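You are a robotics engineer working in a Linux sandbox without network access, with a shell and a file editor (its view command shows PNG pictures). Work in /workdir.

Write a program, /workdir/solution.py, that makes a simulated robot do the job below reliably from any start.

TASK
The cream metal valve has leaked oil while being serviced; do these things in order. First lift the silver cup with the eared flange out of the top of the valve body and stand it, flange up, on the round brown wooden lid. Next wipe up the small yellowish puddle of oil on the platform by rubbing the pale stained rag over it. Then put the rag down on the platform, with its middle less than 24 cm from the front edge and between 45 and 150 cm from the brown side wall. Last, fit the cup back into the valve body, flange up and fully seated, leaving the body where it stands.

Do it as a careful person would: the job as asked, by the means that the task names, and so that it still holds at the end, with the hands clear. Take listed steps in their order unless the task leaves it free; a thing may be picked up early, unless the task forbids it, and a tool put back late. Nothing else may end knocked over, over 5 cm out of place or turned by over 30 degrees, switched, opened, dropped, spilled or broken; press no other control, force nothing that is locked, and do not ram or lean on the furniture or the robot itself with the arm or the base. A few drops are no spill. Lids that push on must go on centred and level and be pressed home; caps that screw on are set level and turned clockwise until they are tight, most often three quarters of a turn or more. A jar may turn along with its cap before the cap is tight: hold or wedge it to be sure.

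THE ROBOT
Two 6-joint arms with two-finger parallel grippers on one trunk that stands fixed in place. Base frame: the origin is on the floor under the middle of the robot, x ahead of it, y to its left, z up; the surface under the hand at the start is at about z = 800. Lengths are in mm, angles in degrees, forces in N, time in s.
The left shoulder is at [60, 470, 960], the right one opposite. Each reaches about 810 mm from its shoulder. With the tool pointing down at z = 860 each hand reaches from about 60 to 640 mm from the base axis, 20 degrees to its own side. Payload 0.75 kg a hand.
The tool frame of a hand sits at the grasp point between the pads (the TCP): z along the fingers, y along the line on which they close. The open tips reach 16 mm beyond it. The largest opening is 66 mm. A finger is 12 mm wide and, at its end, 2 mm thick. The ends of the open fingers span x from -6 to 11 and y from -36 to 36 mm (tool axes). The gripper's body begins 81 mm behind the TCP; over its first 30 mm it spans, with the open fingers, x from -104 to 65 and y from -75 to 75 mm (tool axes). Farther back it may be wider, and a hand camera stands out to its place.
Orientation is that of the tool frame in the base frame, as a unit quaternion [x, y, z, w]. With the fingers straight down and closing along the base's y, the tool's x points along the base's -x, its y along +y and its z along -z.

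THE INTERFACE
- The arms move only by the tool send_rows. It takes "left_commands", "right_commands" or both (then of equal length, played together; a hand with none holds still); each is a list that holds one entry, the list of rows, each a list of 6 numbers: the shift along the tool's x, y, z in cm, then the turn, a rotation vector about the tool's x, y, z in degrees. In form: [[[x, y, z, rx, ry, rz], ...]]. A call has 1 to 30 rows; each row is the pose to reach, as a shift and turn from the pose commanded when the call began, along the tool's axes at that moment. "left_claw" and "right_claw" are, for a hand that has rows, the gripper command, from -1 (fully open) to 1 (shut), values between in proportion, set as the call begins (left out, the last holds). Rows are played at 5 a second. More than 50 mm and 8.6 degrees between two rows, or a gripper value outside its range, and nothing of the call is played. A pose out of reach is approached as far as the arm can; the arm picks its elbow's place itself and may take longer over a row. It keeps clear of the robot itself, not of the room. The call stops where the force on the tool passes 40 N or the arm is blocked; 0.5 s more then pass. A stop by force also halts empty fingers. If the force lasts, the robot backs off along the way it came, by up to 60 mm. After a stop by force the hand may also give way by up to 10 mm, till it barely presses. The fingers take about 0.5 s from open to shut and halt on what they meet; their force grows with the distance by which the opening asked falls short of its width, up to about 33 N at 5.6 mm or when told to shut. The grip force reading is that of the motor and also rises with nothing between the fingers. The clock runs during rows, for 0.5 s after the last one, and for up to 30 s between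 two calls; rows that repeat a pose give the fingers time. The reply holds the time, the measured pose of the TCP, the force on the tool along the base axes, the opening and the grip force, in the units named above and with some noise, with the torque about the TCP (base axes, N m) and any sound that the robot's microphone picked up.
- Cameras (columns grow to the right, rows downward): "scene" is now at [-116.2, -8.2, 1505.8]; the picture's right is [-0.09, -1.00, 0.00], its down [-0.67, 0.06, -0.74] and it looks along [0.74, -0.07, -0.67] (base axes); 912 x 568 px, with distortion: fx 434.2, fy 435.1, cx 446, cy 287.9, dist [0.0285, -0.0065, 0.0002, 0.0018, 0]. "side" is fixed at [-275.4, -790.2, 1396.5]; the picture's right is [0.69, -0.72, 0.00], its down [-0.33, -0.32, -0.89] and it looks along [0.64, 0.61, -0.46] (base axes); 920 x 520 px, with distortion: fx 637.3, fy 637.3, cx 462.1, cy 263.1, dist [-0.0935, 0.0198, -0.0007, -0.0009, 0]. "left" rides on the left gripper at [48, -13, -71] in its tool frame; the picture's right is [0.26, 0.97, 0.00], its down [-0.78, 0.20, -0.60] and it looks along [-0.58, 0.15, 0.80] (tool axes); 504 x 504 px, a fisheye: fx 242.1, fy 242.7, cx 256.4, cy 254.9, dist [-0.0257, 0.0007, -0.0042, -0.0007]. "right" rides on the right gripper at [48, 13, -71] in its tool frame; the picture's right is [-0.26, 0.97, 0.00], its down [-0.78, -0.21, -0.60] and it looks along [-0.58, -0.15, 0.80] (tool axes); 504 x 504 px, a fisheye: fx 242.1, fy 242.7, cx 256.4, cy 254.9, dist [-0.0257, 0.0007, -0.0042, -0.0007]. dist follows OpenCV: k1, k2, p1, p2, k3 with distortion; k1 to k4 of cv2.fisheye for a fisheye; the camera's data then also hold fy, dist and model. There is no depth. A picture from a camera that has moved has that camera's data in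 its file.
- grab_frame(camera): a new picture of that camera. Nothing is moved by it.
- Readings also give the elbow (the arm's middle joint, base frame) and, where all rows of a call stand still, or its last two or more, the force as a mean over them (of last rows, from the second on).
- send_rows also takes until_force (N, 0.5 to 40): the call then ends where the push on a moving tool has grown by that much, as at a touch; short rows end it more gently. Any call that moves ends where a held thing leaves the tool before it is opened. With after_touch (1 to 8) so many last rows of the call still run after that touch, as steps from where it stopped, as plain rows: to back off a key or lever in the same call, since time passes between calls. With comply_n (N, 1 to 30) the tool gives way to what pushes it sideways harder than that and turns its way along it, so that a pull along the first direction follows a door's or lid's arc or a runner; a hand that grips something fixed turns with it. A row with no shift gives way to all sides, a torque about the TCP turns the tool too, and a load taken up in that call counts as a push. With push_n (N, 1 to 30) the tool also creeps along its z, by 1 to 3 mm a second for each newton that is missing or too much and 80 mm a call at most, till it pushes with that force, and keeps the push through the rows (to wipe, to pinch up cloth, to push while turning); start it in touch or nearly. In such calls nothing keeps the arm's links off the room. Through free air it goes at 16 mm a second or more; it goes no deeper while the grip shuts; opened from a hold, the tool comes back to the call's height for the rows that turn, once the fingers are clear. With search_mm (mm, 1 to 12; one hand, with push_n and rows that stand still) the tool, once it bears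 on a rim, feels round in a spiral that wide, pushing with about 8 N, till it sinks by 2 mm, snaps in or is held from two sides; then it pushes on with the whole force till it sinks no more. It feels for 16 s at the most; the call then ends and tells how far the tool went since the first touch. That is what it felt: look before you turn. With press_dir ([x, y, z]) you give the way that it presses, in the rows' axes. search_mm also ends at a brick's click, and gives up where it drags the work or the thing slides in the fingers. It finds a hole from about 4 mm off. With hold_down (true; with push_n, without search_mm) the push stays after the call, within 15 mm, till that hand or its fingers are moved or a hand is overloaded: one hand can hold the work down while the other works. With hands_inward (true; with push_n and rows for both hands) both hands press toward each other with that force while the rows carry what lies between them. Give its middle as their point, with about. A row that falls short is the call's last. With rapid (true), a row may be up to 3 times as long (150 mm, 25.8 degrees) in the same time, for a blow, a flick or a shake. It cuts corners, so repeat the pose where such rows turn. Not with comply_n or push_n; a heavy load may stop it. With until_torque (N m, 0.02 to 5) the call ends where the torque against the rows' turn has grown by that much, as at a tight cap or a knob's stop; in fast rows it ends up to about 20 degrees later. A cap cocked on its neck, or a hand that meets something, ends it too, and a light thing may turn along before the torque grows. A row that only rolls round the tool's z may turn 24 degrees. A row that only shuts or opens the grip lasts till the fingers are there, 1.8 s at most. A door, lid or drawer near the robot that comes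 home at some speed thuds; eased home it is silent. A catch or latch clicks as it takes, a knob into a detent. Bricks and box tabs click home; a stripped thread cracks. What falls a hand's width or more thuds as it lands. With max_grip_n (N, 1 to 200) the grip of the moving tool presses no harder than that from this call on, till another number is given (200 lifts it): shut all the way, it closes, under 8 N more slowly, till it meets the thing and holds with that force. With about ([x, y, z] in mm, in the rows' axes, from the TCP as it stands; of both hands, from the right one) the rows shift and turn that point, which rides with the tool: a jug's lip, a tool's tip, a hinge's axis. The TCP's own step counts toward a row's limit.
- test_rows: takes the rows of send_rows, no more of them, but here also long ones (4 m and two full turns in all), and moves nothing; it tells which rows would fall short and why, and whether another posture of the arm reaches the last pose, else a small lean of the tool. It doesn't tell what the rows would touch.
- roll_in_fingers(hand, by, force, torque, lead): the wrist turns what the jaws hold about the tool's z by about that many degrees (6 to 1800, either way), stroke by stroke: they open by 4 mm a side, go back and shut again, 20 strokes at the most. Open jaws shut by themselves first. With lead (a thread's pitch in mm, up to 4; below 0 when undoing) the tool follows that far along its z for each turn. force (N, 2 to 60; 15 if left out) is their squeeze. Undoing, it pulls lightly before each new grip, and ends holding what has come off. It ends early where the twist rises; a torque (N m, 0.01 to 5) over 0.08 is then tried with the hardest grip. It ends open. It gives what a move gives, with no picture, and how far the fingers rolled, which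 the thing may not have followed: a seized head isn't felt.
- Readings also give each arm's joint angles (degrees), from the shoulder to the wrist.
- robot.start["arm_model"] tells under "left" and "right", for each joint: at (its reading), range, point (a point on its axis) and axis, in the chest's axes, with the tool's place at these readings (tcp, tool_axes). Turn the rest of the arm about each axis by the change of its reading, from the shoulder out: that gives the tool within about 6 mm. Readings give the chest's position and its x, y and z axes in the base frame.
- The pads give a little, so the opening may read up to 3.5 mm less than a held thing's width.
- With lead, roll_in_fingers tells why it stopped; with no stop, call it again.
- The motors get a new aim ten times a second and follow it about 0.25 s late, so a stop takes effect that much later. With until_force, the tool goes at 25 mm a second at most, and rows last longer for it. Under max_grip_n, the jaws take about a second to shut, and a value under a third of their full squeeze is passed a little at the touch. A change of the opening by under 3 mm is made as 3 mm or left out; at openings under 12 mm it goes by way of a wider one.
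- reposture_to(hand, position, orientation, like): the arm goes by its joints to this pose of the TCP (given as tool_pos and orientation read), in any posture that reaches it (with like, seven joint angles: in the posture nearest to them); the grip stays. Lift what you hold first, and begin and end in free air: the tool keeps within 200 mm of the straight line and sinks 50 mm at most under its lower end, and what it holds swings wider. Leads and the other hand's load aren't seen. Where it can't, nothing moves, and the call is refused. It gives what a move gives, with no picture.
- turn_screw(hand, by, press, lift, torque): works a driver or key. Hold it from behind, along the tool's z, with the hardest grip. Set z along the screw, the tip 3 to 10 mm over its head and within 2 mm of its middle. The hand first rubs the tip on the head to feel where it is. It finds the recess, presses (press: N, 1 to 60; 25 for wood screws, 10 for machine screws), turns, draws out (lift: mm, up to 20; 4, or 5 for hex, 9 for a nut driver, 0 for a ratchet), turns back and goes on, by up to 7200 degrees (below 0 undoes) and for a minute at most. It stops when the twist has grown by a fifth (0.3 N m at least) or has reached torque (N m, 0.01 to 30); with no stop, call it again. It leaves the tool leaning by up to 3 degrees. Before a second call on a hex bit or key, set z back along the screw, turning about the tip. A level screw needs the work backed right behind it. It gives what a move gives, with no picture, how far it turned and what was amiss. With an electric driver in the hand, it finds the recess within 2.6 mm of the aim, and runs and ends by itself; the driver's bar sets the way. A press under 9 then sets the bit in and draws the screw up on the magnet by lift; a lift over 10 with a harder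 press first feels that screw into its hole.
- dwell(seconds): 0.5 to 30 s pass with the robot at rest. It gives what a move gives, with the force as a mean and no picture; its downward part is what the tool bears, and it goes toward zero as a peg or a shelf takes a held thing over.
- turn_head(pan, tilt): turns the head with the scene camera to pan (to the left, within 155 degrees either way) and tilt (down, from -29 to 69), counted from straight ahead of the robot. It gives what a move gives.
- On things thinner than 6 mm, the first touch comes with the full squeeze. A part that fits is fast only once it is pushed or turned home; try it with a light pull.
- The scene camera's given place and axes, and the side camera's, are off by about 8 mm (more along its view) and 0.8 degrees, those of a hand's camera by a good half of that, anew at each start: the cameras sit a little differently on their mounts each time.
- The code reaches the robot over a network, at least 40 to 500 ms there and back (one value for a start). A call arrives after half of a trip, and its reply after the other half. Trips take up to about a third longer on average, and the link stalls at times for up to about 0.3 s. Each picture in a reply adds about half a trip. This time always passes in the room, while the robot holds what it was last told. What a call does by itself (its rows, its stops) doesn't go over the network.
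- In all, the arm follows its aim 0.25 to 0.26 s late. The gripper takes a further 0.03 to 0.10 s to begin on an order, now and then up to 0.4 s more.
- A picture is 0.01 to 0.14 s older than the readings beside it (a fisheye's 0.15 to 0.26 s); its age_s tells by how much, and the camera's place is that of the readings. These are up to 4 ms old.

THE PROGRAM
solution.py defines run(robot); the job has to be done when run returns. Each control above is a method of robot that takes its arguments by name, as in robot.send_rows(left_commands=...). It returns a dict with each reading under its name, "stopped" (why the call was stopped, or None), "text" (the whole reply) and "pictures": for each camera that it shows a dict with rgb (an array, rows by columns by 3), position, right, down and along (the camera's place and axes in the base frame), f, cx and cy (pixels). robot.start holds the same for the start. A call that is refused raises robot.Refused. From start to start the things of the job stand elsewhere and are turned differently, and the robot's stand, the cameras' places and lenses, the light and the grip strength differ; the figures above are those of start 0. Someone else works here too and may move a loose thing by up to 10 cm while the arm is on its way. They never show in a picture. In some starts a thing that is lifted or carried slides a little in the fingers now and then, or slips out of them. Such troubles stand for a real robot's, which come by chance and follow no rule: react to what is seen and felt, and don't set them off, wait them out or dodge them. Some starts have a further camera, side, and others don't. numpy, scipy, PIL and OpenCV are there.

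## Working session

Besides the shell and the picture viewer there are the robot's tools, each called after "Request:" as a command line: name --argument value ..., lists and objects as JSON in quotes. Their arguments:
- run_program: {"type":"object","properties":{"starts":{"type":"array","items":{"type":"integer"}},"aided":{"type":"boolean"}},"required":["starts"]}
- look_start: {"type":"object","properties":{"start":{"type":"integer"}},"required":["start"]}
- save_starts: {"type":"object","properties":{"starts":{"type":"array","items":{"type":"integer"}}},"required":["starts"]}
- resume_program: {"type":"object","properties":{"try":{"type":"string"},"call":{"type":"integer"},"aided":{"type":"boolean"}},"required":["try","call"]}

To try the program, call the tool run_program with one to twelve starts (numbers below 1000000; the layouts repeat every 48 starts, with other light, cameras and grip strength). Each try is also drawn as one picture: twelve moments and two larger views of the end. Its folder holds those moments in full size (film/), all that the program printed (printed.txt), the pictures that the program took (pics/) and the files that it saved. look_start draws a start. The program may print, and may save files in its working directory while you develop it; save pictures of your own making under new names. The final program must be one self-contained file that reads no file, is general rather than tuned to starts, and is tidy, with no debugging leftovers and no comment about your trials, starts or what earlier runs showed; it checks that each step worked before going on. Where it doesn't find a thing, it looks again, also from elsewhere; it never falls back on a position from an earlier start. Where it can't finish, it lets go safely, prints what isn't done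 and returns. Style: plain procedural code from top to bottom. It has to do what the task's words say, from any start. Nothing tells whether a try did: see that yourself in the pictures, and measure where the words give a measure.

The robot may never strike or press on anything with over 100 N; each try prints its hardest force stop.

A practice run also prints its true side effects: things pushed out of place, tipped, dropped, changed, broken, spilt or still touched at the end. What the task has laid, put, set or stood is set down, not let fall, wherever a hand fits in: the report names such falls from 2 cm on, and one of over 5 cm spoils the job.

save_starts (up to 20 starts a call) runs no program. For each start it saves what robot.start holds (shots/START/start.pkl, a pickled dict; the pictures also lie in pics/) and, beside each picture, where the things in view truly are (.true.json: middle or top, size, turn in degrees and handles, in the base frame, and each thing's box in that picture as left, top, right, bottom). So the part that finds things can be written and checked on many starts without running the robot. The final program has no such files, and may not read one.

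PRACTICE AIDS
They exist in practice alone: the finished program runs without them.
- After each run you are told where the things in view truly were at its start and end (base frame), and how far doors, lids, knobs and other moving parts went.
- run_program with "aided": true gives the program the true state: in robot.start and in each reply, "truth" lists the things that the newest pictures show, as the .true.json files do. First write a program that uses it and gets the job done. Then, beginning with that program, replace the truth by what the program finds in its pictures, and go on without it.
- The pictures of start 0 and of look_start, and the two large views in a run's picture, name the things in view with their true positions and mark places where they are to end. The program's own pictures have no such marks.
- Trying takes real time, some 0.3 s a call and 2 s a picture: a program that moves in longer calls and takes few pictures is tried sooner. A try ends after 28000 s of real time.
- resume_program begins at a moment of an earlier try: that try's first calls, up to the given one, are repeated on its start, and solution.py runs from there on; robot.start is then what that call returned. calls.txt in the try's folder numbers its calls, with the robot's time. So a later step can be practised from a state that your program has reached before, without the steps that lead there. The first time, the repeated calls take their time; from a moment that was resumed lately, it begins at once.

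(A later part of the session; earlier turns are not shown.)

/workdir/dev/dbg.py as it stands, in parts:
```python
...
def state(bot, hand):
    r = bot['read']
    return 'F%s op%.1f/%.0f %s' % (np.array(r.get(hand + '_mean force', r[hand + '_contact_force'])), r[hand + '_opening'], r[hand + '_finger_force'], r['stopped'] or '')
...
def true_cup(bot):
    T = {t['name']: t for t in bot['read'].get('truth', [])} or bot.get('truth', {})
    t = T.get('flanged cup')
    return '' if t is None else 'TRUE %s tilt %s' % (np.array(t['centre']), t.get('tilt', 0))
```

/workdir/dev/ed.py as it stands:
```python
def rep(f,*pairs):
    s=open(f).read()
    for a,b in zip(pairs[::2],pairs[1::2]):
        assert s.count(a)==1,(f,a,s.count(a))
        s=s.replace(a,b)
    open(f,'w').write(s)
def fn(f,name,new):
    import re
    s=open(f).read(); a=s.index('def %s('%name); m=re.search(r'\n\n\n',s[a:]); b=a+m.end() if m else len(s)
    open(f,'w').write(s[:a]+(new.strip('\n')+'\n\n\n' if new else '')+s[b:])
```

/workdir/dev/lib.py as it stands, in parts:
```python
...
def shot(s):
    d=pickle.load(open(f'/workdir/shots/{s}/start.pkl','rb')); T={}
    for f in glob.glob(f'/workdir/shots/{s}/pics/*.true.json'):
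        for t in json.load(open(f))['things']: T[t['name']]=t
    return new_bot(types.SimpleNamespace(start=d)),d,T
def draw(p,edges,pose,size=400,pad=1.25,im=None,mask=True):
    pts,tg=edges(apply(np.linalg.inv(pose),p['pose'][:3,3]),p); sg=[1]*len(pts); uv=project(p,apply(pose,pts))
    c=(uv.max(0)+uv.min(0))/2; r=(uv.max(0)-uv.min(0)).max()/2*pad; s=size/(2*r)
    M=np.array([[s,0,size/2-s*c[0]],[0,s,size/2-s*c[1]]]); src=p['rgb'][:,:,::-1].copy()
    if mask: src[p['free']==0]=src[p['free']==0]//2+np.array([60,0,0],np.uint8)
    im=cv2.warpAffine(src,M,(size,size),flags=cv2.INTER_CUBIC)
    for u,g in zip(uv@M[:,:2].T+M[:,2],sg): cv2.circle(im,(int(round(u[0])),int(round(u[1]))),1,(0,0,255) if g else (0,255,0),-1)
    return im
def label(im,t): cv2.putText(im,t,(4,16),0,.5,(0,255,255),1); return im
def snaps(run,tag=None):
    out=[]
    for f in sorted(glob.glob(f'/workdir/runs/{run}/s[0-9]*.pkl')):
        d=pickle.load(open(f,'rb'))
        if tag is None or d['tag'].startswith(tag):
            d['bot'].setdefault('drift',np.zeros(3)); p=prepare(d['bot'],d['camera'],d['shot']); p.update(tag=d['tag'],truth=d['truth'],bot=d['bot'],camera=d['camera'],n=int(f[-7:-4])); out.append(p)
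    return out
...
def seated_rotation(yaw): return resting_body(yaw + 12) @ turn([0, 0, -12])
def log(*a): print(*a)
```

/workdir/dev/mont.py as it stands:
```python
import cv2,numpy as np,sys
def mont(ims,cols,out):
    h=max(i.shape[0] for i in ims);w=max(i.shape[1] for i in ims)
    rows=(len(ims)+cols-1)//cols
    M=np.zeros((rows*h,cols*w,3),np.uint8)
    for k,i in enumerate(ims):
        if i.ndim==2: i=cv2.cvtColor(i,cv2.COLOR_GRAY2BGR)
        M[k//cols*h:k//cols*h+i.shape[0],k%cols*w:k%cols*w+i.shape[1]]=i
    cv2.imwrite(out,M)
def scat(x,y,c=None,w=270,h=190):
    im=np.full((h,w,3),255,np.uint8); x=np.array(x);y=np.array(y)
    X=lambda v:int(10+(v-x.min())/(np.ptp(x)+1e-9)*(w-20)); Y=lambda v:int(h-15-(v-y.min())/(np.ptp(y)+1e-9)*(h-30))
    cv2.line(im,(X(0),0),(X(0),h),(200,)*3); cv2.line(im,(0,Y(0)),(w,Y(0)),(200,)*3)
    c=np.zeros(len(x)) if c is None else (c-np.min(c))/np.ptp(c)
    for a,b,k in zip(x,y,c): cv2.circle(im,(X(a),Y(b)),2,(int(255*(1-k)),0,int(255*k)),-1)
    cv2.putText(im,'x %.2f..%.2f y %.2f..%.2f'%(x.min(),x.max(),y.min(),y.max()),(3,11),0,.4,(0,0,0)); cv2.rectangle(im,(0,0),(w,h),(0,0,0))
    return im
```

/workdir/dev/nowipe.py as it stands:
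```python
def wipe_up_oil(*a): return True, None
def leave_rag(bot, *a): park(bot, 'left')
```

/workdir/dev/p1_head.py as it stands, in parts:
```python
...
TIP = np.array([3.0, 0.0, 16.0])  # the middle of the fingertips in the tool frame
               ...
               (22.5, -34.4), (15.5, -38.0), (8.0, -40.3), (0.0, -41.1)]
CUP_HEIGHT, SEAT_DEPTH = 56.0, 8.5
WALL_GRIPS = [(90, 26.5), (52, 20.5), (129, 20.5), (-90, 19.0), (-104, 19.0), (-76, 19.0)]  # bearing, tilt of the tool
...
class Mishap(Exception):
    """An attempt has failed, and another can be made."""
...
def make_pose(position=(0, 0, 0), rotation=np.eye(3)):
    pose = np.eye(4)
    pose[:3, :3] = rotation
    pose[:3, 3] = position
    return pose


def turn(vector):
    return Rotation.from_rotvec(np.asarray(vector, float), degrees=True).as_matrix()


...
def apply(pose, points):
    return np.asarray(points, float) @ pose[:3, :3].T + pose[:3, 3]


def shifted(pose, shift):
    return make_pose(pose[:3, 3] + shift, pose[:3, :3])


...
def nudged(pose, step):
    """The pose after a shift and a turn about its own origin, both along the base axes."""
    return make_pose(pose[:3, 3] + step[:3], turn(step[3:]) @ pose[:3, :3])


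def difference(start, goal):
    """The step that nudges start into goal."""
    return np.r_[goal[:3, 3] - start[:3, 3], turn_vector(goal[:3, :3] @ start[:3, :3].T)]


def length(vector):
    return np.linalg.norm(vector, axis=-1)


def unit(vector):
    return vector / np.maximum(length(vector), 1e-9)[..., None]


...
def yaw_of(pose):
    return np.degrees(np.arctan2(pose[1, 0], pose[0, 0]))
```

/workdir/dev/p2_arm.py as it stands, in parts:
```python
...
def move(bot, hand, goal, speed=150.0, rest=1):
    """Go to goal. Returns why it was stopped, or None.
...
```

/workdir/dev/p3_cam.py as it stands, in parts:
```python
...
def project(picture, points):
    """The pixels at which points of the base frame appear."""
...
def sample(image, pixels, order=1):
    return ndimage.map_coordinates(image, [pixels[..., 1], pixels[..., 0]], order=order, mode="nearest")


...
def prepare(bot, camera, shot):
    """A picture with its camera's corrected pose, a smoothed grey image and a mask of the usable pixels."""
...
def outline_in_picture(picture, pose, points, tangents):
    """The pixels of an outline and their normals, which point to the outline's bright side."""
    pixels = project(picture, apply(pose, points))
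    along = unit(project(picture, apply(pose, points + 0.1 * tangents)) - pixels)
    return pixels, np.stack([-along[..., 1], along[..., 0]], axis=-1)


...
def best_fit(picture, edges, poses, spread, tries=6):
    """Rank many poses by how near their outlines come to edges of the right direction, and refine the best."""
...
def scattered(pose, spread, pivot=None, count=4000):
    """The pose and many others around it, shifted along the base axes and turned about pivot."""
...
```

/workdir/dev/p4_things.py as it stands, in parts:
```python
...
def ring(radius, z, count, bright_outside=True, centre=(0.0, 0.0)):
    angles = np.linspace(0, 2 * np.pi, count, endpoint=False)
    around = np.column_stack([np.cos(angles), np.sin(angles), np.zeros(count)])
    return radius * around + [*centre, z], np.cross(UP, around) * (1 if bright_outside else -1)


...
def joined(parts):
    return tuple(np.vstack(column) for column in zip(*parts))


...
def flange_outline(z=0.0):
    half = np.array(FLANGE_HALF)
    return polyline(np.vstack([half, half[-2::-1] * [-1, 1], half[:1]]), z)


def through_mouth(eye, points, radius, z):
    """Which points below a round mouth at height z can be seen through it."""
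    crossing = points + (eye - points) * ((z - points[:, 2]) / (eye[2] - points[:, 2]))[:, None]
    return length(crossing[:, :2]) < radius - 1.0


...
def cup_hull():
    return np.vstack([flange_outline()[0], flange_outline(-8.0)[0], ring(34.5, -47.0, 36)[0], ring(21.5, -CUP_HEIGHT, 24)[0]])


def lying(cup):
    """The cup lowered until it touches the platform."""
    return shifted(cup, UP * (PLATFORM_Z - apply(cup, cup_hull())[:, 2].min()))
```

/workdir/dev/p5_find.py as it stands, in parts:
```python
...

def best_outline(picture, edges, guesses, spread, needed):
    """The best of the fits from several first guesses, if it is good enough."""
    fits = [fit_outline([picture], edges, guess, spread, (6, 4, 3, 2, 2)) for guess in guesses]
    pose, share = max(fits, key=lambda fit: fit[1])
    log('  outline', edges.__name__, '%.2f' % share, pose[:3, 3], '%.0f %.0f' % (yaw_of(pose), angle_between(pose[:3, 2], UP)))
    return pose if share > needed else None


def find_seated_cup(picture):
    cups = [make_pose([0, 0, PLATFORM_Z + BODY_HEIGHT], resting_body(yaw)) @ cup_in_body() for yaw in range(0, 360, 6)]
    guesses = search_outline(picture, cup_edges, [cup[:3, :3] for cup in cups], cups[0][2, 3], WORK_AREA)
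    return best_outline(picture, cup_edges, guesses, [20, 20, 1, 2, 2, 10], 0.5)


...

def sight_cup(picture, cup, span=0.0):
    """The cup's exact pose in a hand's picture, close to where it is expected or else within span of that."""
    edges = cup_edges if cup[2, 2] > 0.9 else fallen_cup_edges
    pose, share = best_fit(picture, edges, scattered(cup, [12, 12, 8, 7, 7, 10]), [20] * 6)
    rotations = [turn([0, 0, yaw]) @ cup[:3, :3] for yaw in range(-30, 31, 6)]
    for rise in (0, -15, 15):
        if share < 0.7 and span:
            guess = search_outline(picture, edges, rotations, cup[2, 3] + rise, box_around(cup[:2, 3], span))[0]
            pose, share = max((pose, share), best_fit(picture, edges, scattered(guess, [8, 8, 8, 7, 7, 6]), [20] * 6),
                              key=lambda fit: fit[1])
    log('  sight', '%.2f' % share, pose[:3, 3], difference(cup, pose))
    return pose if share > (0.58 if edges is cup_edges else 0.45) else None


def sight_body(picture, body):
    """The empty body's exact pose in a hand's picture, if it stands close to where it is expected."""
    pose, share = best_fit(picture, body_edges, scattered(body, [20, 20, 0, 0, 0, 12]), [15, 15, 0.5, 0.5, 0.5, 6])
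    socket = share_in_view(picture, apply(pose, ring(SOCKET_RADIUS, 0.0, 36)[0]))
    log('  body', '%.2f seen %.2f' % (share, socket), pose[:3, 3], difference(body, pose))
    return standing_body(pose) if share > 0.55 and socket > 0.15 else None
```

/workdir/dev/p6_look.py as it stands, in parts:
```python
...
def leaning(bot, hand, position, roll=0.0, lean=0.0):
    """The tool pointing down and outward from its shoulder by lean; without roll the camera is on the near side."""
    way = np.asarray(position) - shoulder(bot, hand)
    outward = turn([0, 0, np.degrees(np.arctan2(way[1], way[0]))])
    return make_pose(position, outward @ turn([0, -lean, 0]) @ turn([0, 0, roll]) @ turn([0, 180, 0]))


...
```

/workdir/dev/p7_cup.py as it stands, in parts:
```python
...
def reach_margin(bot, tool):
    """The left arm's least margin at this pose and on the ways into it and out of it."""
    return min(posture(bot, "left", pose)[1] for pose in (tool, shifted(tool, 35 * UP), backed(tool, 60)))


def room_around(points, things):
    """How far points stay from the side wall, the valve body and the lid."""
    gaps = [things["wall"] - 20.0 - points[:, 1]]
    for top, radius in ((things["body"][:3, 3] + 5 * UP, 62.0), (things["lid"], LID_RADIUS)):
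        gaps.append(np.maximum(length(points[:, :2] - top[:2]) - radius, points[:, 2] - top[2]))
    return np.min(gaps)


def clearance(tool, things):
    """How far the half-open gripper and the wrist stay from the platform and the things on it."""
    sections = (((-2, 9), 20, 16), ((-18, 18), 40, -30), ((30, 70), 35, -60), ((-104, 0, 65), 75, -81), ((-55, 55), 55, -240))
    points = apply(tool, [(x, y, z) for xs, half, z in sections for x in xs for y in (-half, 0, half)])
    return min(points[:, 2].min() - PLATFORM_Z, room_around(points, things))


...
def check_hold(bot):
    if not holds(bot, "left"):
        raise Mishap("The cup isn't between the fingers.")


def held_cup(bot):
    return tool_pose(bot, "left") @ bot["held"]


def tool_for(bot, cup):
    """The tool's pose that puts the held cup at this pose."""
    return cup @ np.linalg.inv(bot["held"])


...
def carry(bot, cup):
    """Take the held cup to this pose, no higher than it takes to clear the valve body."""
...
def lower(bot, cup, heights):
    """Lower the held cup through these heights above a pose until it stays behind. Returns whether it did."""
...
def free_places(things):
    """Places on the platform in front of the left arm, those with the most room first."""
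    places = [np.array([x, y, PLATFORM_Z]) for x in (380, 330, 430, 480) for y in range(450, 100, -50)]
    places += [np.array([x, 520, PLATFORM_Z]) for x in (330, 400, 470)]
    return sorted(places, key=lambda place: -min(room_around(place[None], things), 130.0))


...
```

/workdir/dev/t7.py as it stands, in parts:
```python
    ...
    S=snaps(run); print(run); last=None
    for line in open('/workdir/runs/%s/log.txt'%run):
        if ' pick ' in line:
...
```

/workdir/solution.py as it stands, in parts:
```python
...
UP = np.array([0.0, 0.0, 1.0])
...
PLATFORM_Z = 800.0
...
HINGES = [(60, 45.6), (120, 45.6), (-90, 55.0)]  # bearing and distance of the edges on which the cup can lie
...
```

Request:
resume_program --try "020_start19" --call 137 --aided true

```text
start 19: the program ran to its end; ended at 496 s after 101 calls; force stops 1, the hardest at 40 N; side effects: none; picture: runs/022_start19/film.png
truly, at the start (base frame, mm): flanged cup middle [444.0, -61.0, 905.0], turned 33.0 degrees; wooden lid middle [295.0, 269.0, 819.0], turned -44.0 degrees; wiping rag middle [579.0, -328.0, 806.0], its own corners [[458.0, -243.0, 801.0], [508.0, -422.0, 801.0], [663.0, -464.0, 801.0], [610.0, -190.0, 801.0]], 78% lying open; platform front strip top [340.0, -200.0, 800.0], turned -90.0 degrees; valve body seat top [439.0, -55.0, 877.0], turned 45.0 degrees; valve body middle [444.0, -61.0, 841.0], turned 45.0 degrees; oily cotton waste middle [639.0, 173.0, 819.0]; flake of brake lining middle [548.0, 296.0, 801.0], turned -82.0 degrees
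truly, at the end (base frame, mm): flanged cup middle [442.0, -60.0, 905.0], turned 32.0 degrees; wooden lid middle [295.0, 268.0, 819.0], turned -43.0 degrees; wiping rag middle [579.0, -328.0, 806.0], its own corners [[458.0, -243.0, 801.0], [508.0, -422.0, 801.0], [663.0, -464.0, 801.0], [610.0, -190.0, 801.0]], 78% lying open; platform front strip top [340.0, -200.0, 800.0], turned -90.0 degrees; valve body seat top [439.0, -55.0, 877.0], turned 45.0 degrees; flake of brake lining middle [548.0, 296.0, 801.0], turned -82.0 degrees; wire brush middle [515.0, -650.0, 820.0], turned -86.0 degrees; degreaser spray trigger middle [527.0, -816.0, 1025.0], turned to -0.0 degrees (shut 0.0, open 20.0); pale cotton waste middle [616.0, 374.0, 825.0]
truly, parts that move: degreaser spray trigger turns from 0 (shut) to 20 (open) degrees: -0 at the start, -0 to -0 on the way, -0 at the end
```

```bash
cd /workdir/dev; cut -c1-170 ../runs/022_start19/log.txt | head -70
```

```text
  0 t294   sight 0.11 [272.5 269.9 886.7] [-11.5   3.9  -7.3  16.7   0.6  -3.9]
  1 t302   changed [[242.0, 428.0], [490.0, 18.0], [462.0, -90.0], [568.0, -60.0], [540.0, -168.0]]
  1 t302   outline fallen_cup_edges 0.27 [192.3 397.8 891.5] -80 5
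  1 t302   outline fallen_cup_edges 0.69 [245.1 441.3 782.1] 27 177
  2 t317   sight 0.65 [241.  431.8 805.9] [-4.1 -9.6 23.8 -2.   1.9 -0.8]
  2 t317 pick lay_on_side [   0.     0.  -135.     0.    50.6    0.     4.5] [ 35.1  10.8 131.  -20.3  79.7 -17.2] 46.25274272032158 TRUE [244. 439. 828.] tilt 180
  3 t332   sight 0.58 [239.4 434.  803.7] [-1.6  2.2 -2.2  3.4  2.7  0.7]
  4 t338   sight 0.50 [240.1 434.3 802.8] [ 0.7  0.3 -0.8  0.  -0.3  0. ]
  5 t344   sight 0.45 [240.8 434.2 803.1] [ 0.7 -0.2  0.3 -0.4 -0.9  0.3]
  5 t344   at grip [-0.3  0.6 -0.2 -0.  -0.   0.1]
  5 t344   lay [380. 450. 800.] 115 7
  5 t344   down 10 [0.8 0.  8.3]
  5 t344   down 2 [-0.2 -0.9  2.8]
  5 t344    roll F[13.7 -7.2 -3. ] op42.0/32  [ 1.3 -0.5  2.2  0.1 -0.6  0.4] TRUE [403. 407. 836.] tilt 173
  5 t344    roll F[14.8 -6.3 -0.3] op42.1/32  [ 0.2  0.6  2.2  0.1 -0.2 -0.3] TRUE [396. 424. 847.] tilt 160
  5 t344    roll F[15.3 -2.4  9. ] op42.1/32  [ 5.1 -0.6  7.3 -0.3 -1.3  0.7] TRUE [392. 440. 856.] tilt 144
  5 t344    roll F[ 9.5  6.1 35.4] op42.5/33  [10.3  6.3  8.5  0.7 -1.6  0.4] TRUE [388. 462. 858.] tilt 124
  5 t344   STOPPED [ -24.4    3.2  129.7   41.5   55.1 -119.8] [-4.2, 2.0, 1.1] stopped in row 6 (left hand): the force on the tool passed its limit at 40 N (the readings
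  5 t344    roll F[-4.2  2.   1.1] op42.5/32 stopped in row 6 (left hand): the force on the tool passed its limit at 40 N (the readings are from after the stop); the comm
  5 t344    roll F[4.2 2.  5.6] op42.5/32  [ 4.2  1.6  5.3  0.7 -0.9 -0.2] TRUE [374. 476. 850.] tilt 84
  6 t405   sight 0.73 [382.  442.1 854.3] [ -2.2  -9.5  -6.5 -16.1  -5.2   3.2]
  6 t405 seated? [ 541.4 -100.8   57.6] TRUE [377. 468. 838.] tilt 64
  6 t405 pick set_in_body [ 90.    1.    0.  -26.5  22.5  31.7  -0. ] [  18.1   16.9  111.3  -27.    80.7 -126.1] 40.199064137738986 TRUE [377. 468. 838.] tilt 64
  7 t422   sight 0.79 [381.1 443.8 853.7] [-0.9  1.7 -0.7 -0.2 -0.2  0.3]
  8 t428   sight 0.75 [381.1 443.9 853.5] [-0.   0.1 -0.2  0.5 -0.4 -0.2]
  9 t434   sight 0.70 [381.8 444.3 853.7] [ 0.8  0.5  0.2 -0.2  0.3  0.2]
  9 t434   at grip [ 0.   0.8 -1.4  0.  -0.2 -0.1]
 10 t444   held 0.56 12.7 [380.5 446.1 886.2] [ 92.1   1.    0.8 -25.9  22.4  29.2   1. ]
 11 t456   held 0.70 12.7 [380.2 -81.  982.7] [ 92.5   1.   -0.2 -26.4  23.4  29.5   1.3]
 11 t456   body 0.90 seen 1.00 [434.1 -56.7 884.9] [-1.5 -0.1 -0.1  0.2  0.2 -0.2]
 12 t464   held 0.72 12.7 [442.1 -62.3 954.8] [ 92.5   1.    0.2 -26.2  23.5  29.4   1.2]
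 12 t464   touch 1 [ 0.2  0.8 -7.9] [-0.3  0.5 -8. ]
 13 t490   sight 0.81 [437.9 -59.8 932.7] [ 0.1  0.2 -0.3  0.4  0.7 -0.5]
 13 t490 seated? [1.4 0.5 0.3] TRUE [442. -60. 905.] tilt 7
```

```bash
cd /workdir/dev; cat > t11.py <<'E'
from lib import *
S=snaps('022_start19'); ims=[]
cup=make_pose([241,431.8,805.9],turn([0,0,27])@turn([180,0,0]))
for n in (2,3,4,5):
    cup,sh=best_fit(S[n],fallen_cup_edges,scattered(cup,[5,5,5,4,4,4]),[20]*6); ims.append(label(draw(S[n],fallen_cup_edges,cup,500,1.1),'%.2f'%sh))
for n in (10,12):
    p=S[n]; cup,sh=best_fit(p,cup_edges,scattered(p['tool']@p['bot']['held'],[2,2,2,4,4,4]),[20]*6); ims.append(label(draw(p,cup_edges,cup,500,1.1),'%.2f'%sh))
mont(ims,3,'m.png')
E
python3 t11.py
```

```text
(no output)
```

View /workdir/dev/m.png

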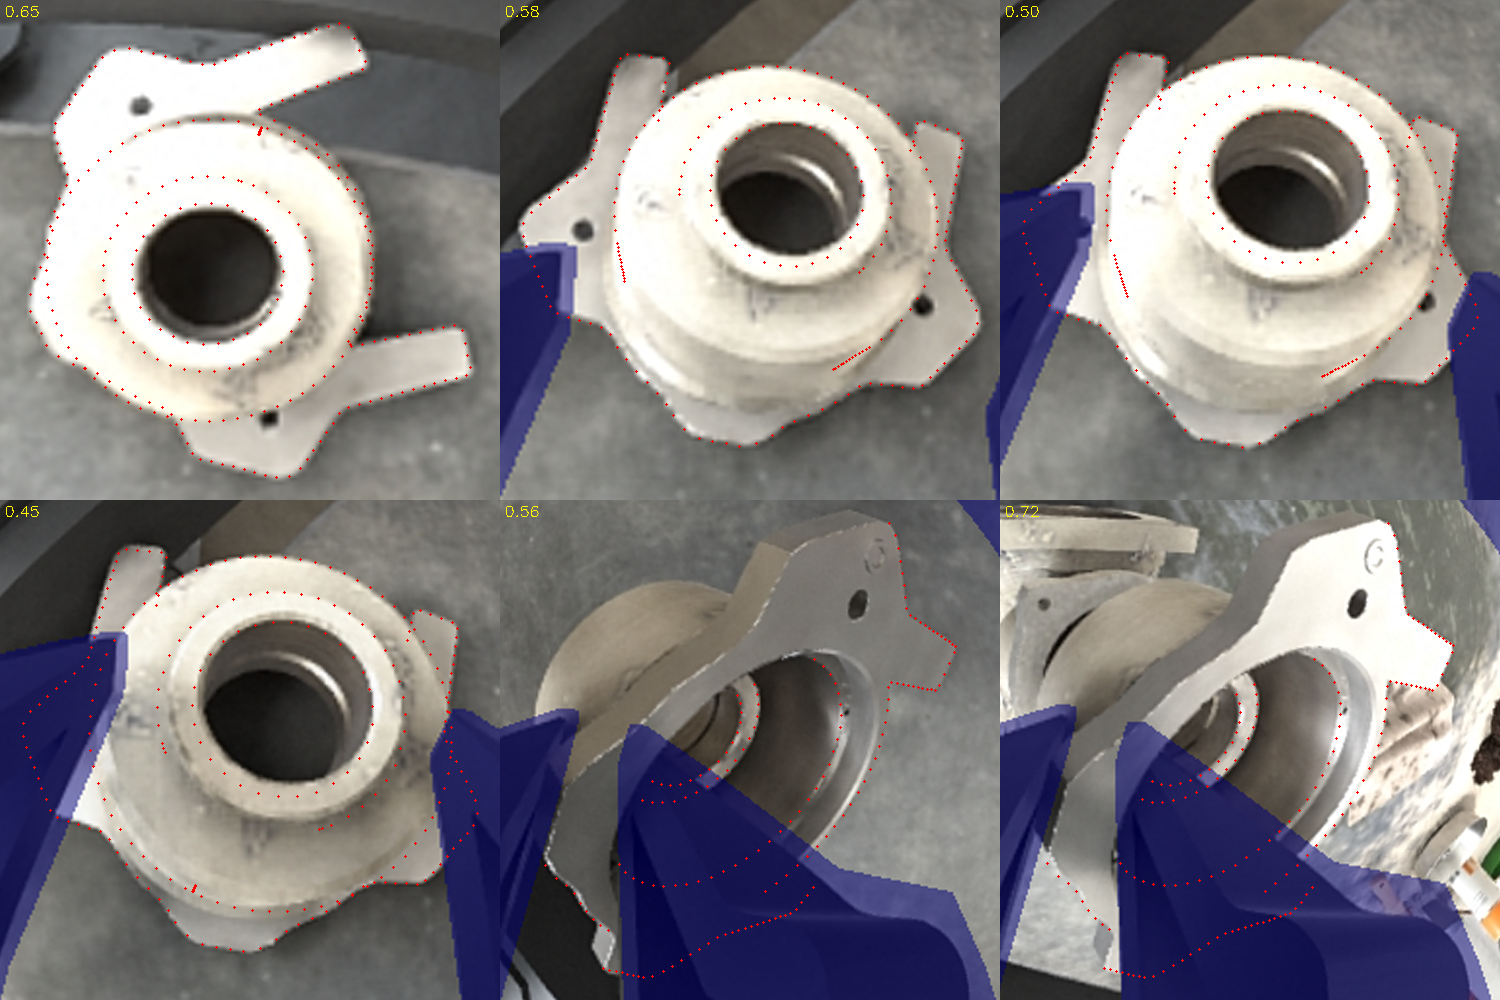

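```bash
cd /workdir/dev; cat > t12.py <<'E'
from lib import *
D=[]
for run in ['020_start%d'%s for s in (1,3,5,7,8,10,12,17)]:
    S=snaps(run)
    for line in open('/workdir/runs/%s/log.txt'%run):
        w=line.replace('t ','t',1).split() if line[5]==' ' else line.split()
        if ' held ' in line or ' sight ' in line:
            n=int(w[0]); p=S[n]; t=p['truth'].get('flanged cup')
            if t is None: continue
            pos=np.array([float(x) for x in line.split('[')[1].split(']')[0].split()])
            R=seated_rotation(t['yaw']) if t.get('tilt',0)>3 else turn([0,0,t['yaw']])
            cup,sh=best_fit(p,cup_edges,scattered(make_pose(pos,R),[1,1,1,5,5,4],count=500),[20]*6,3)
            if sh>.65 and length(cup[:3,3]-pos)<1: D.append(({k:p[k] for k in ('pose','dist','model','f','fy','cx','cy','grey','free','rgb','tool','opening')},cup,' held ' in line,run,n))
pickle.dump(D,open('/tmp/cups.pkl','wb')); print(len(D),sum(d[2] for d in D))
acc=0;cnt=0
g=(np.arange(140*6)-70*6)/6; X,Y=np.meshgrid(g,-g)
for p,cup,h,_,_ in D[::2]:
    uv=project(p,apply(cup,np.stack([X,Y,0*X],-1))).astype(np.float32)
    f=cv2.remap(p['free'],uv,None,cv2.INTER_NEAREST).astype(float); acc=acc+f*cv2.remap(p['grey'],uv,None,cv2.INTER_LINEAR)**2; cnt=cnt+f
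M=acc/np.maximum(cnt,1)
for sx in (-1,1):
    m=(np.hypot(X-sx*44,Y-3)<7); lo,hi=M[m].min(),np.percentile(M[m],70); d=m&(M<(lo+hi)/2); print(X[d].mean(),Y[d].mean(),np.sqrt(d.sum()/36/np.pi))
im=cv2.cvtColor(M.astype(np.uint8),cv2.COLOR_GRAY2BGR)
for x,y,z in np.vstack([flange_outline()[0],ring(35.5,0,60)[0]]): cv2.circle(im,(int(420+6*x),int(420-6*y)),1,(0,0,255),-1)
cv2.imwrite('m.png',im[100:780])
E
python3 t12.py
```

```text
187 56
-46.41570216049383 1.764081790123457 2.763953195770684
46.30358462675536 1.7507390983000737 2.8240805649202954
```

View /workdir/dev/m.png

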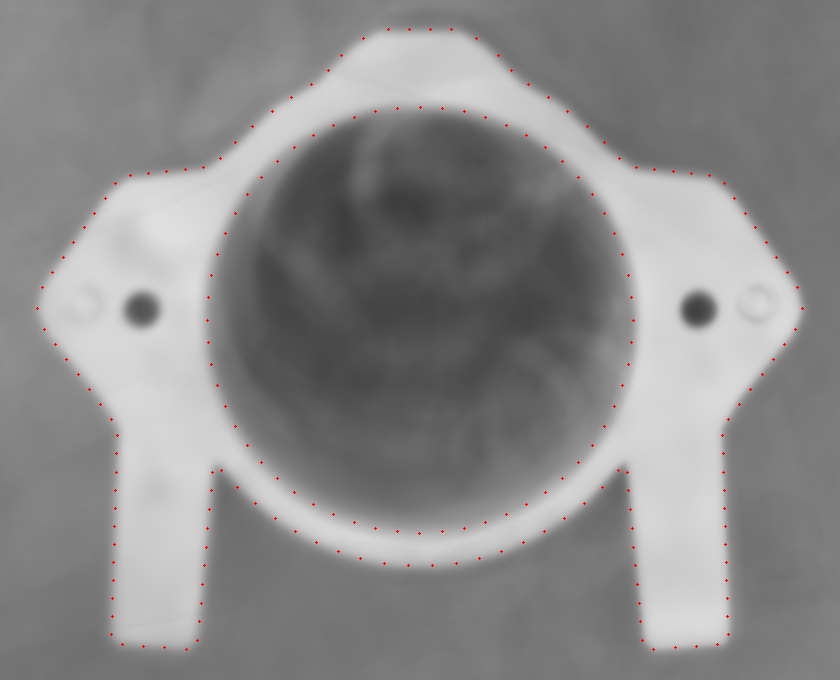

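```bash
cd /workdir/dev; cat > t13.py <<'E'
from lib import *
D=pickle.load(open('/tmp/cups.pkl','rb'))
def score(gen):
    out=[]
    for p,cup,h,_,_ in D:
        eye=apply(np.linalg.inv(cup),p['pose'][:3,3])
        if length(eye[:2])<50: continue
        pts,tg=gen(eye); k=~hidden_by_cup(eye,pts,56.); 
        if not k.any(): continue
        px,nm=outline_in_picture(p,cup,pts[k],tg[k]); s=sample(p['free'],px,0)>0
        out+=list(np.tanh((sample(p['grey'],px+nm)-sample(p['grey'],px-nm))[s]))
    return np.mean(out) if out else 0
def line(r,z):
    def g(eye):
        t=unit(eye*[1,1,0]); return joined([((r*(turn(UP*s*np.degrees(np.arccos(r/length(eye[:2]))))@t)+z*UP)[None],(-s*UP)[None]) for s in (-1,1)])
    return g
def bottom(r,z):
    def g(eye):
        pts,tg=ring(r,z,70,False); k=((eye-pts)*pts)[:,:2].sum(1)>0; return pts[k],tg[k]
    return g
rs=np.arange(33.5,38.6,.5); print('    ',rs)
for z in (-25,-32,-39,-44): print(z,np.array([score(line(r,z)) for r in rs]))
for z in (-42,-43,-44,-45,-46,-47): print('b',z,np.array([score(bottom(r,z)) for r in rs]))
def under(z):
    def g(eye):
        pts,tg=flange_outline(z); k=((unit(eye-pts)*np.cross(UP,tg)).sum(1)>.3)&sel(pts); return pts[k]*[1,1,1],tg[k]
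    return g
hidden_by_cup=lambda e,p,r: np.zeros(len(p),bool)
for name,sel in (('ears',lambda p:(abs(p[:,0])>45)&(p[:,1]>-18)),('legs',lambda p:(abs(p[:,0])>36)&(p[:,1]<-30)),('bump',lambda p:p[:,1]>40)):
    print(name,np.array([score(under(-float(z))) for z in range(2,14)]))
E
python3 t13.py
```

```text
     [33.5 34.  34.5 35.  35.5 36.  36.5 37.  37.5 38.  38.5]
-25 [0 0 0 0 0 0 0 0 0 0 0]
-32 [0 0 0 0 0 0 0 0 0 0 0]
-39 [-0.16 -0.29 -0.48  0.    0.    0.    0.    0.    0.04  0.12  0.15]
-44 [-0.29 -0.48 -0.6  -0.58 -0.42 -0.24 -0.09  0.01  0.05  0.03  0.  ]
b -42 [0.04 0.05 0.09 0.16 0.29 0.46 0.58 0.6  0.53 0.38 0.2 ]
b -43 [0.06 0.09 0.18 0.33 0.49 0.6  0.61 0.51 0.36 0.18 0.01]
b -44 [ 0.11  0.21  0.36  0.53  0.62  0.6   0.49  0.32  0.15  0.   -0.11]
b -45 [ 0.24  0.4   0.56  0.63  0.59  0.47  0.31  0.12 -0.01 -0.1  -0.14]
b -46 [ 0.44  0.57  0.63  0.58  0.46  0.29  0.1  -0.05 -0.11 -0.14 -0.14]
b -47 [ 0.59  0.61  0.56  0.44  0.26  0.08 -0.07 -0.14 -0.14 -0.14 -0.14]
ears [ 0.17  0.04 -0.02 -0.06 -0.09 -0.04  0.05  0.05  0.03  0.02  0.02  0.02]
legs [ 0.56  0.26  0.12  0.11  0.19  0.22  0.17  0.08 -0.01 -0.02 -0.02 -0.01]
bump [ 0.22  0.04 -0.18 -0.39 -0.42 -0.29 -0.14 -0.03  0.03  0.07  0.1   0.12]
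```

```bash
cd /workdir/dev; python3 - <<'E'
from ed import *
fn('p4_things.py','hidden_by_cup','')
fn('p4_things.py','fallen_cup_edges','')
fn('p4_things.py','cup_edges','''
def chosen(part, keep):
    return part[0][keep], part[1][keep]


def unhidden(eye, part, flange_radius):
    """What the cup's own spigot, wall and flange don't hide of an edge."""
    rays = part[0] + np.arange(4, 110, 4)[:, None, None] * unit(eye - part[0])
    radii = np.array([0.0, 20.0, 33.0, flange_radius, 0.0])[np.searchsorted([-CUP_HEIGHT, -WALL_HEIGHT, -8.0, 0.0], rays[..., 2])]
    return chosen(part, (length(rays[..., :2]) >= radii).all(axis=0))


def wall_edges(eye):
    """The outline of the cup's wall: its two sides and its lower edge."""
    bottom = ring(WALL_RADIUS, -WALL_HEIGHT, 56, bright_outside=eye[2] < -WALL_HEIGHT)
    parts = [chosen(bottom, (((eye - bottom[0]) * bottom[0])[:, :2].sum(axis=1) > 0) == (eye[2] > -WALL_HEIGHT))]
    heights = np.arange(2.0 - WALL_HEIGHT, -20.0, 3.0)[:, None]
    for side in (-1, 1) if length(eye[:2]) > max(abs(eye[2]), 2 * WALL_RADIUS) else ():
        graze = turn(UP * side * np.degrees(np.arccos(WALL_RADIUS / length(eye[:2])))) @ unit(eye * [1, 1, 0])
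        parts.append((WALL_RADIUS * graze + heights * UP, np.tile(side * UP, (len(heights), 1))))
    return unhidden(eye, joined(parts), 52.0)


def cup_edges(eye, picture):
    """The cup's edges, as far as they show from eye."""
    flange = flange_outline()
    if eye[2] < 0:
        hole = [ring(14.3, -CUP_HEIGHT, 36, bright_outside=False)] if eye[2] < -CUP_HEIGHT - 0.25 * length(eye) else []
        return joined([wall_edges(eye), unhidden(eye, (flange[0] - UP, -flange[1]), 33.0), *hole])
    facing = (unit(eye - flange[0]) * np.cross(UP, flange[1])).sum(axis=1)
    parts = [wall_edges(eye), chosen(flange, facing < (0.05 if length(eye) < 400 else 1.0))]
    for radius, z, count, bright_outside in ((32.0, -7.7, 50, True), (21.25, -28.0, 36, False), (15.5, -28.0, 30, True)):
        inner = ring(radius, z, count, bright_outside)
        parts.append(chosen(inner, through_mouth(eye, inner[0], 35.5, 0.0) & (through_mouth(eye, inner[0], 32.0, -7.7) | (z > -10))))
    if length(eye) < 400:
        mouth = ring(35.5, 0.0, 50)
        parts += [chosen(mouth, through_mouth(eye, mouth[0], 32.0, -7.7)), *(ring(2.8, 0.0, 10, centre=(x, 1.75)) for x in (-46.35, 46.35))]
    return joined(parts)
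''')
rep('p1_head.py','CUP_HEIGHT, SEAT_DEPTH = 56.0, 8.5','CUP_HEIGHT, SEAT_DEPTH, WALL_HEIGHT, WALL_RADIUS = 56.0, 8.5, 45.8, 34.6')
s=open('p5_find.py').read().replace('    edges = cup_edges if cup[2, 2] > 0.9 else fallen_cup_edges\n','').replace('fallen_cup_edges','cup_edges')
a=s.index('def sight_cup'); b=s.index('def sight_body'); s=s[:a]+s[a:b].replace(', edges,',', cup_edges,').replace('(0.58 if edges is cup_edges else 0.45)','0.52')+s[b:]
open('p5_find.py','w').write(s)
E
cat > t14.py <<'E'
from lib import *
D=pickle.load(open('/tmp/cups.pkl','rb'))
R=[]
for p,cup,h,_,_ in D:
    c,sh=best_fit(p,cup_edges,scattered(nudged(cup,np.random.uniform(-2,2,6)),[2,2,2,5,5,5],count=500),[20]*6,2)
    R.append([h,sh,*np.abs(apply(c,-56*UP)-apply(cup,-56*UP)),length(difference(c,cup)[3:])])
R=np.array(R)
for h in (0,1): print(np.percentile(R[R[:,0]==h][:,1:],[0,10,50,100],axis=0).T)
S=snaps('022_start19')
cup=make_pose([241,431.8,805.9],turn([0,0,27])@turn([180,0,0]))
for n in (2,3,4,5):
    cup,sh=best_fit(S[n],cup_edges,scattered(cup,[5,5,5,4,4,4]),[20]*6); print(sh,cup[:3,3],cup[:3,2])
for n in (10,11,12):
    p=S[n]; cup,sh=best_fit(p,cup_edges,scattered(p['tool']@p['bot']['held'],[2,2,2,4,4,4]),[20]*6); print(sh,apply(np.linalg.inv(cup)@p['tool'],TIP))
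o=[]
def log(*a): o.append(float(a[2]))
for s in range(36):
    b,d,T=shot(s); p=prepare(b,'scene',d['pictures']['scene']); c=find_seated_cup(p)
print(np.sort(o)[:12])
o=[]
for s in (1,3,4,5,6,7,8,9,10,12,17,19):
    p=[p for p in snaps('020_start%d'%s) if p['camera']=='scene'][0]; c=find_seated_cup(p)
print(np.sort(o))
E
python3 t14.py
```

```text
[[0.65 0.75 0.85 0.92]
 [0.   0.01 0.04 1.1 ]
 [0.   0.   0.05 1.49]
 [0.   0.   0.03 0.65]
 [0.01 0.05 0.15 2.45]]
[[0.63 0.68 0.76 0.87]
 [0.   0.01 0.08 0.96]
 [0.   0.02 0.22 0.65]
 [0.   0.01 0.13 0.73]
 [0.03 0.06 0.31 0.9 ]]
0.8048102480032425 [240.97 431.8  807.7 ] [ 0.01 -0.01 -1.  ]
0.7434655909262157 [239.42 433.61 806.34] [-0.04  0.05 -1.  ]
0.7016367238649946 [240.05 433.96 805.42] [-0.03  0.05 -1.  ]
0.6389111978707971 [240.45 434.02 805.85] [-0.03  0.03 -1.  ]
0.6357625081129417 [ -0.13  29.32 -22.59]
0.6310912433921234 [ -0.23  29.41 -23.3 ]
0.7238944028167403 [ -0.14  29.49 -23.56]
  outline cup_edges 0.83 [281.68  59.13 930.92] -115 6
  outline cup_edges 0.66 [380.16  39.1  931.55] 40 8
  outline cup_edges 0.89 [318.24 136.23 932.66] -103 7
  outline cup_edges 0.79 [396.32   1.53 932.67] 1 7
  outline cup_edges 0.82 [374.39  40.3  932.67] 132 7
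  outline cup_edges 0.83 [448.25 132.73 932.73] 27 6
  outline cup_edges 0.71 [397.5  -21.69 932.51] 160 8
  outline cup_edges 0.78 [364.18 110.31 931.8 ] -166 8
  outline cup_edges 0.84 [ 426.31 -143.64  932.42] -96 7
  outline cup_edges 0.64 [419.01 -14.66 932.7 ] 140 7
  outline cup_edges 0.76 [379.71   5.47 932.69] 15 6
  outline cup_edges 0.88 [346.03 -22.57 933.07] 121 7
  outline cup_edges 0.87 [435.57   0.7  931.97] 153 7
  outline cup_edges 0.76 [506.03   1.62 933.07] 88 4
  outline cup_edges 0.90 [451.44  44.13 931.76] 76 8
  outline cup_edges 0.62 [428.11 117.65 932.95] -18 7
  outline cup_edges 0.88 [321.  100.1 933. ] 128 6
  outline cup_edges 0.79 [467.13 -25.47 932.22] 88 7
  outline cup_edges 0.78 [433.95 125.52 932.64] 144 7
  outline cup_edges 0.74 [444.19 -67.52 932.18] 33 6
  outline cup_edges 0.90 [385.26  99.85 931.72] -145 7
  outline cup_edges 0.79 [391.12  30.79 932.25] 40 7
  outline cup_edges 0.84 [394.96  11.37 932.51] -97 8
  outline cup_edges 0.78 [464.63 -14.   932.78] 62 5
  outline cup_edges 0.75 [383.36  15.77 932.94] 72 6
  outline cup_edges 0.84 [339.34  55.37 932.53] 4 8
  outline cup_edges 0.81 [393.62  84.62 932.83] 6 7
  outline cup_edges 0.89 [413.24 -79.16 932.82] 130 7
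  outline cup_edges 0.72 [414.64 -34.85 931.95] 91 7
  outline cup_edges 0.87 [436.21  81.22 932.13] 151 7
  outline cup_edges 0.89 [351.65 -86.49 932.85] -31 7
  outline cup_edges 0.87 [325.87  74.55 931.64] 0 7
  outline cup_edges 0.66 [445.15  47.45 932.05] -158 7
  outline cup_edges 0.66 [421.95  58.74 933.02] 110 6
  outline cup_edges 0.82 [355.29  13.89 932.54] 162 7
  outline cup_edges 0.84 [409.71 -60.56 932.27] 77 7
[]
  outline cup_edges 0.82 [380.74  38.68 931.32] 39 8
  outline cup_edges 0.89 [395.66   1.59 932.76] 1 7
  outline cup_edges 0.93 [374.2   40.41 932.73] 132 7
  outline cup_edges 0.82 [452.5  134.23 932.74] 27 6
  outline cup_edges 0.87 [395.54 -22.01 932.6 ] 161 7
  outline cup_edges 0.88 [363.98 112.33 931.75] -166 8
  outline cup_edges 0.85 [ 425.19 -143.39  932.25] -96 7
  outline cup_edges 0.77 [421.36 -15.37 932.85] 141 7
  outline cup_edges 0.84 [380.64   5.28 932.93] 15 6
  outline cup_edges 0.91 [435.89   0.03 931.88] 153 7
  outline cup_edges 0.90 [467.66 -26.24 932.5 ] 88 7
  outline cup_edges 0.86 [445.37 -65.37 932.5 ] 33 6
[]
```

```bash
cd /workdir/dev; python3 - <<'E'
from ed import *
fn('p7_cup.py','lay_on_side','''
def rolling_over(bot):
    """The held cup's poses from lying as it does now to lying on its side.

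    Flange down, it rolls over an edge of its flange if the grip leans enough for that.
    It trails the fingers a little as it does, so the last poses are raised.
    """
    cup, pointing = held_cup(bot), bot["held"][2, :3]
    bearing, distance = max(HINGES, key=lambda hinge: turn([0, 0, hinge[0]])[:, 0] @ pointing)
    hinge = make_pose(rotation=turn([0, 0, bearing])) @ make_pose([distance, 0, 0])
    stages = [(0, 0), (15, 0), (35, 0), (55, 2), (75, 9), (90, 14), (102, 16)] if 0.5 < pointing[2] < 0.8 else [(0, 0)]
    return [shifted(lying(cup @ hinge @ make_pose(rotation=turn([0, -angle, 0])) @ np.linalg.inv(hinge)), rise * UP)
            for angle, rise in stages]


def lay_on_side(bot, things):
    """Lay the held cup on its side, in a free place and facing so that its wall can be pinched."""
    stages = rolling_over(bot)
    for place in free_places(things):
        outward = yaw_of(leaning(bot, "left", place)) - np.degrees(np.arctan2(stages[-1][1, 2], stages[-1][0, 2]))
        for facing in (90, -90, 65, -65, 115, -115):
            put = make_pose(place, turn([0, 0, outward + facing])) @ make_pose([*-stages[-1][:2, 3], -PLATFORM_Z])
            cups = [put @ stage for stage in stages]
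            if all(room_around(apply(cup, cup_hull()), things) > 15 and clearance(tool_for(bot, cup), things) > 8
                   and reach_margin(bot, tool_for(bot, cup)) > 10 for cup in cups):
                log('  lay', place, facing, len(cups))
                carry(bot, shifted(cups[0], 25 * UP))
                lower(bot, cups[0], (10, 2))
                for cup in cups[1:]:
                    move(bot, "left", tool_for(bot, cup), 40.0)
                    check_hold(bot)
                    log('   roll', state(bot, 'left'), difference(cup, held_cup(bot)), true_cup(bot))
                lower(bot, cups[-1], (-4, -8, -12, -16))
                return
    raise Mishap("There is no room to lay the cup on its side.")
''')
E
./mk nowipe.py
```

```text
(no output)
```

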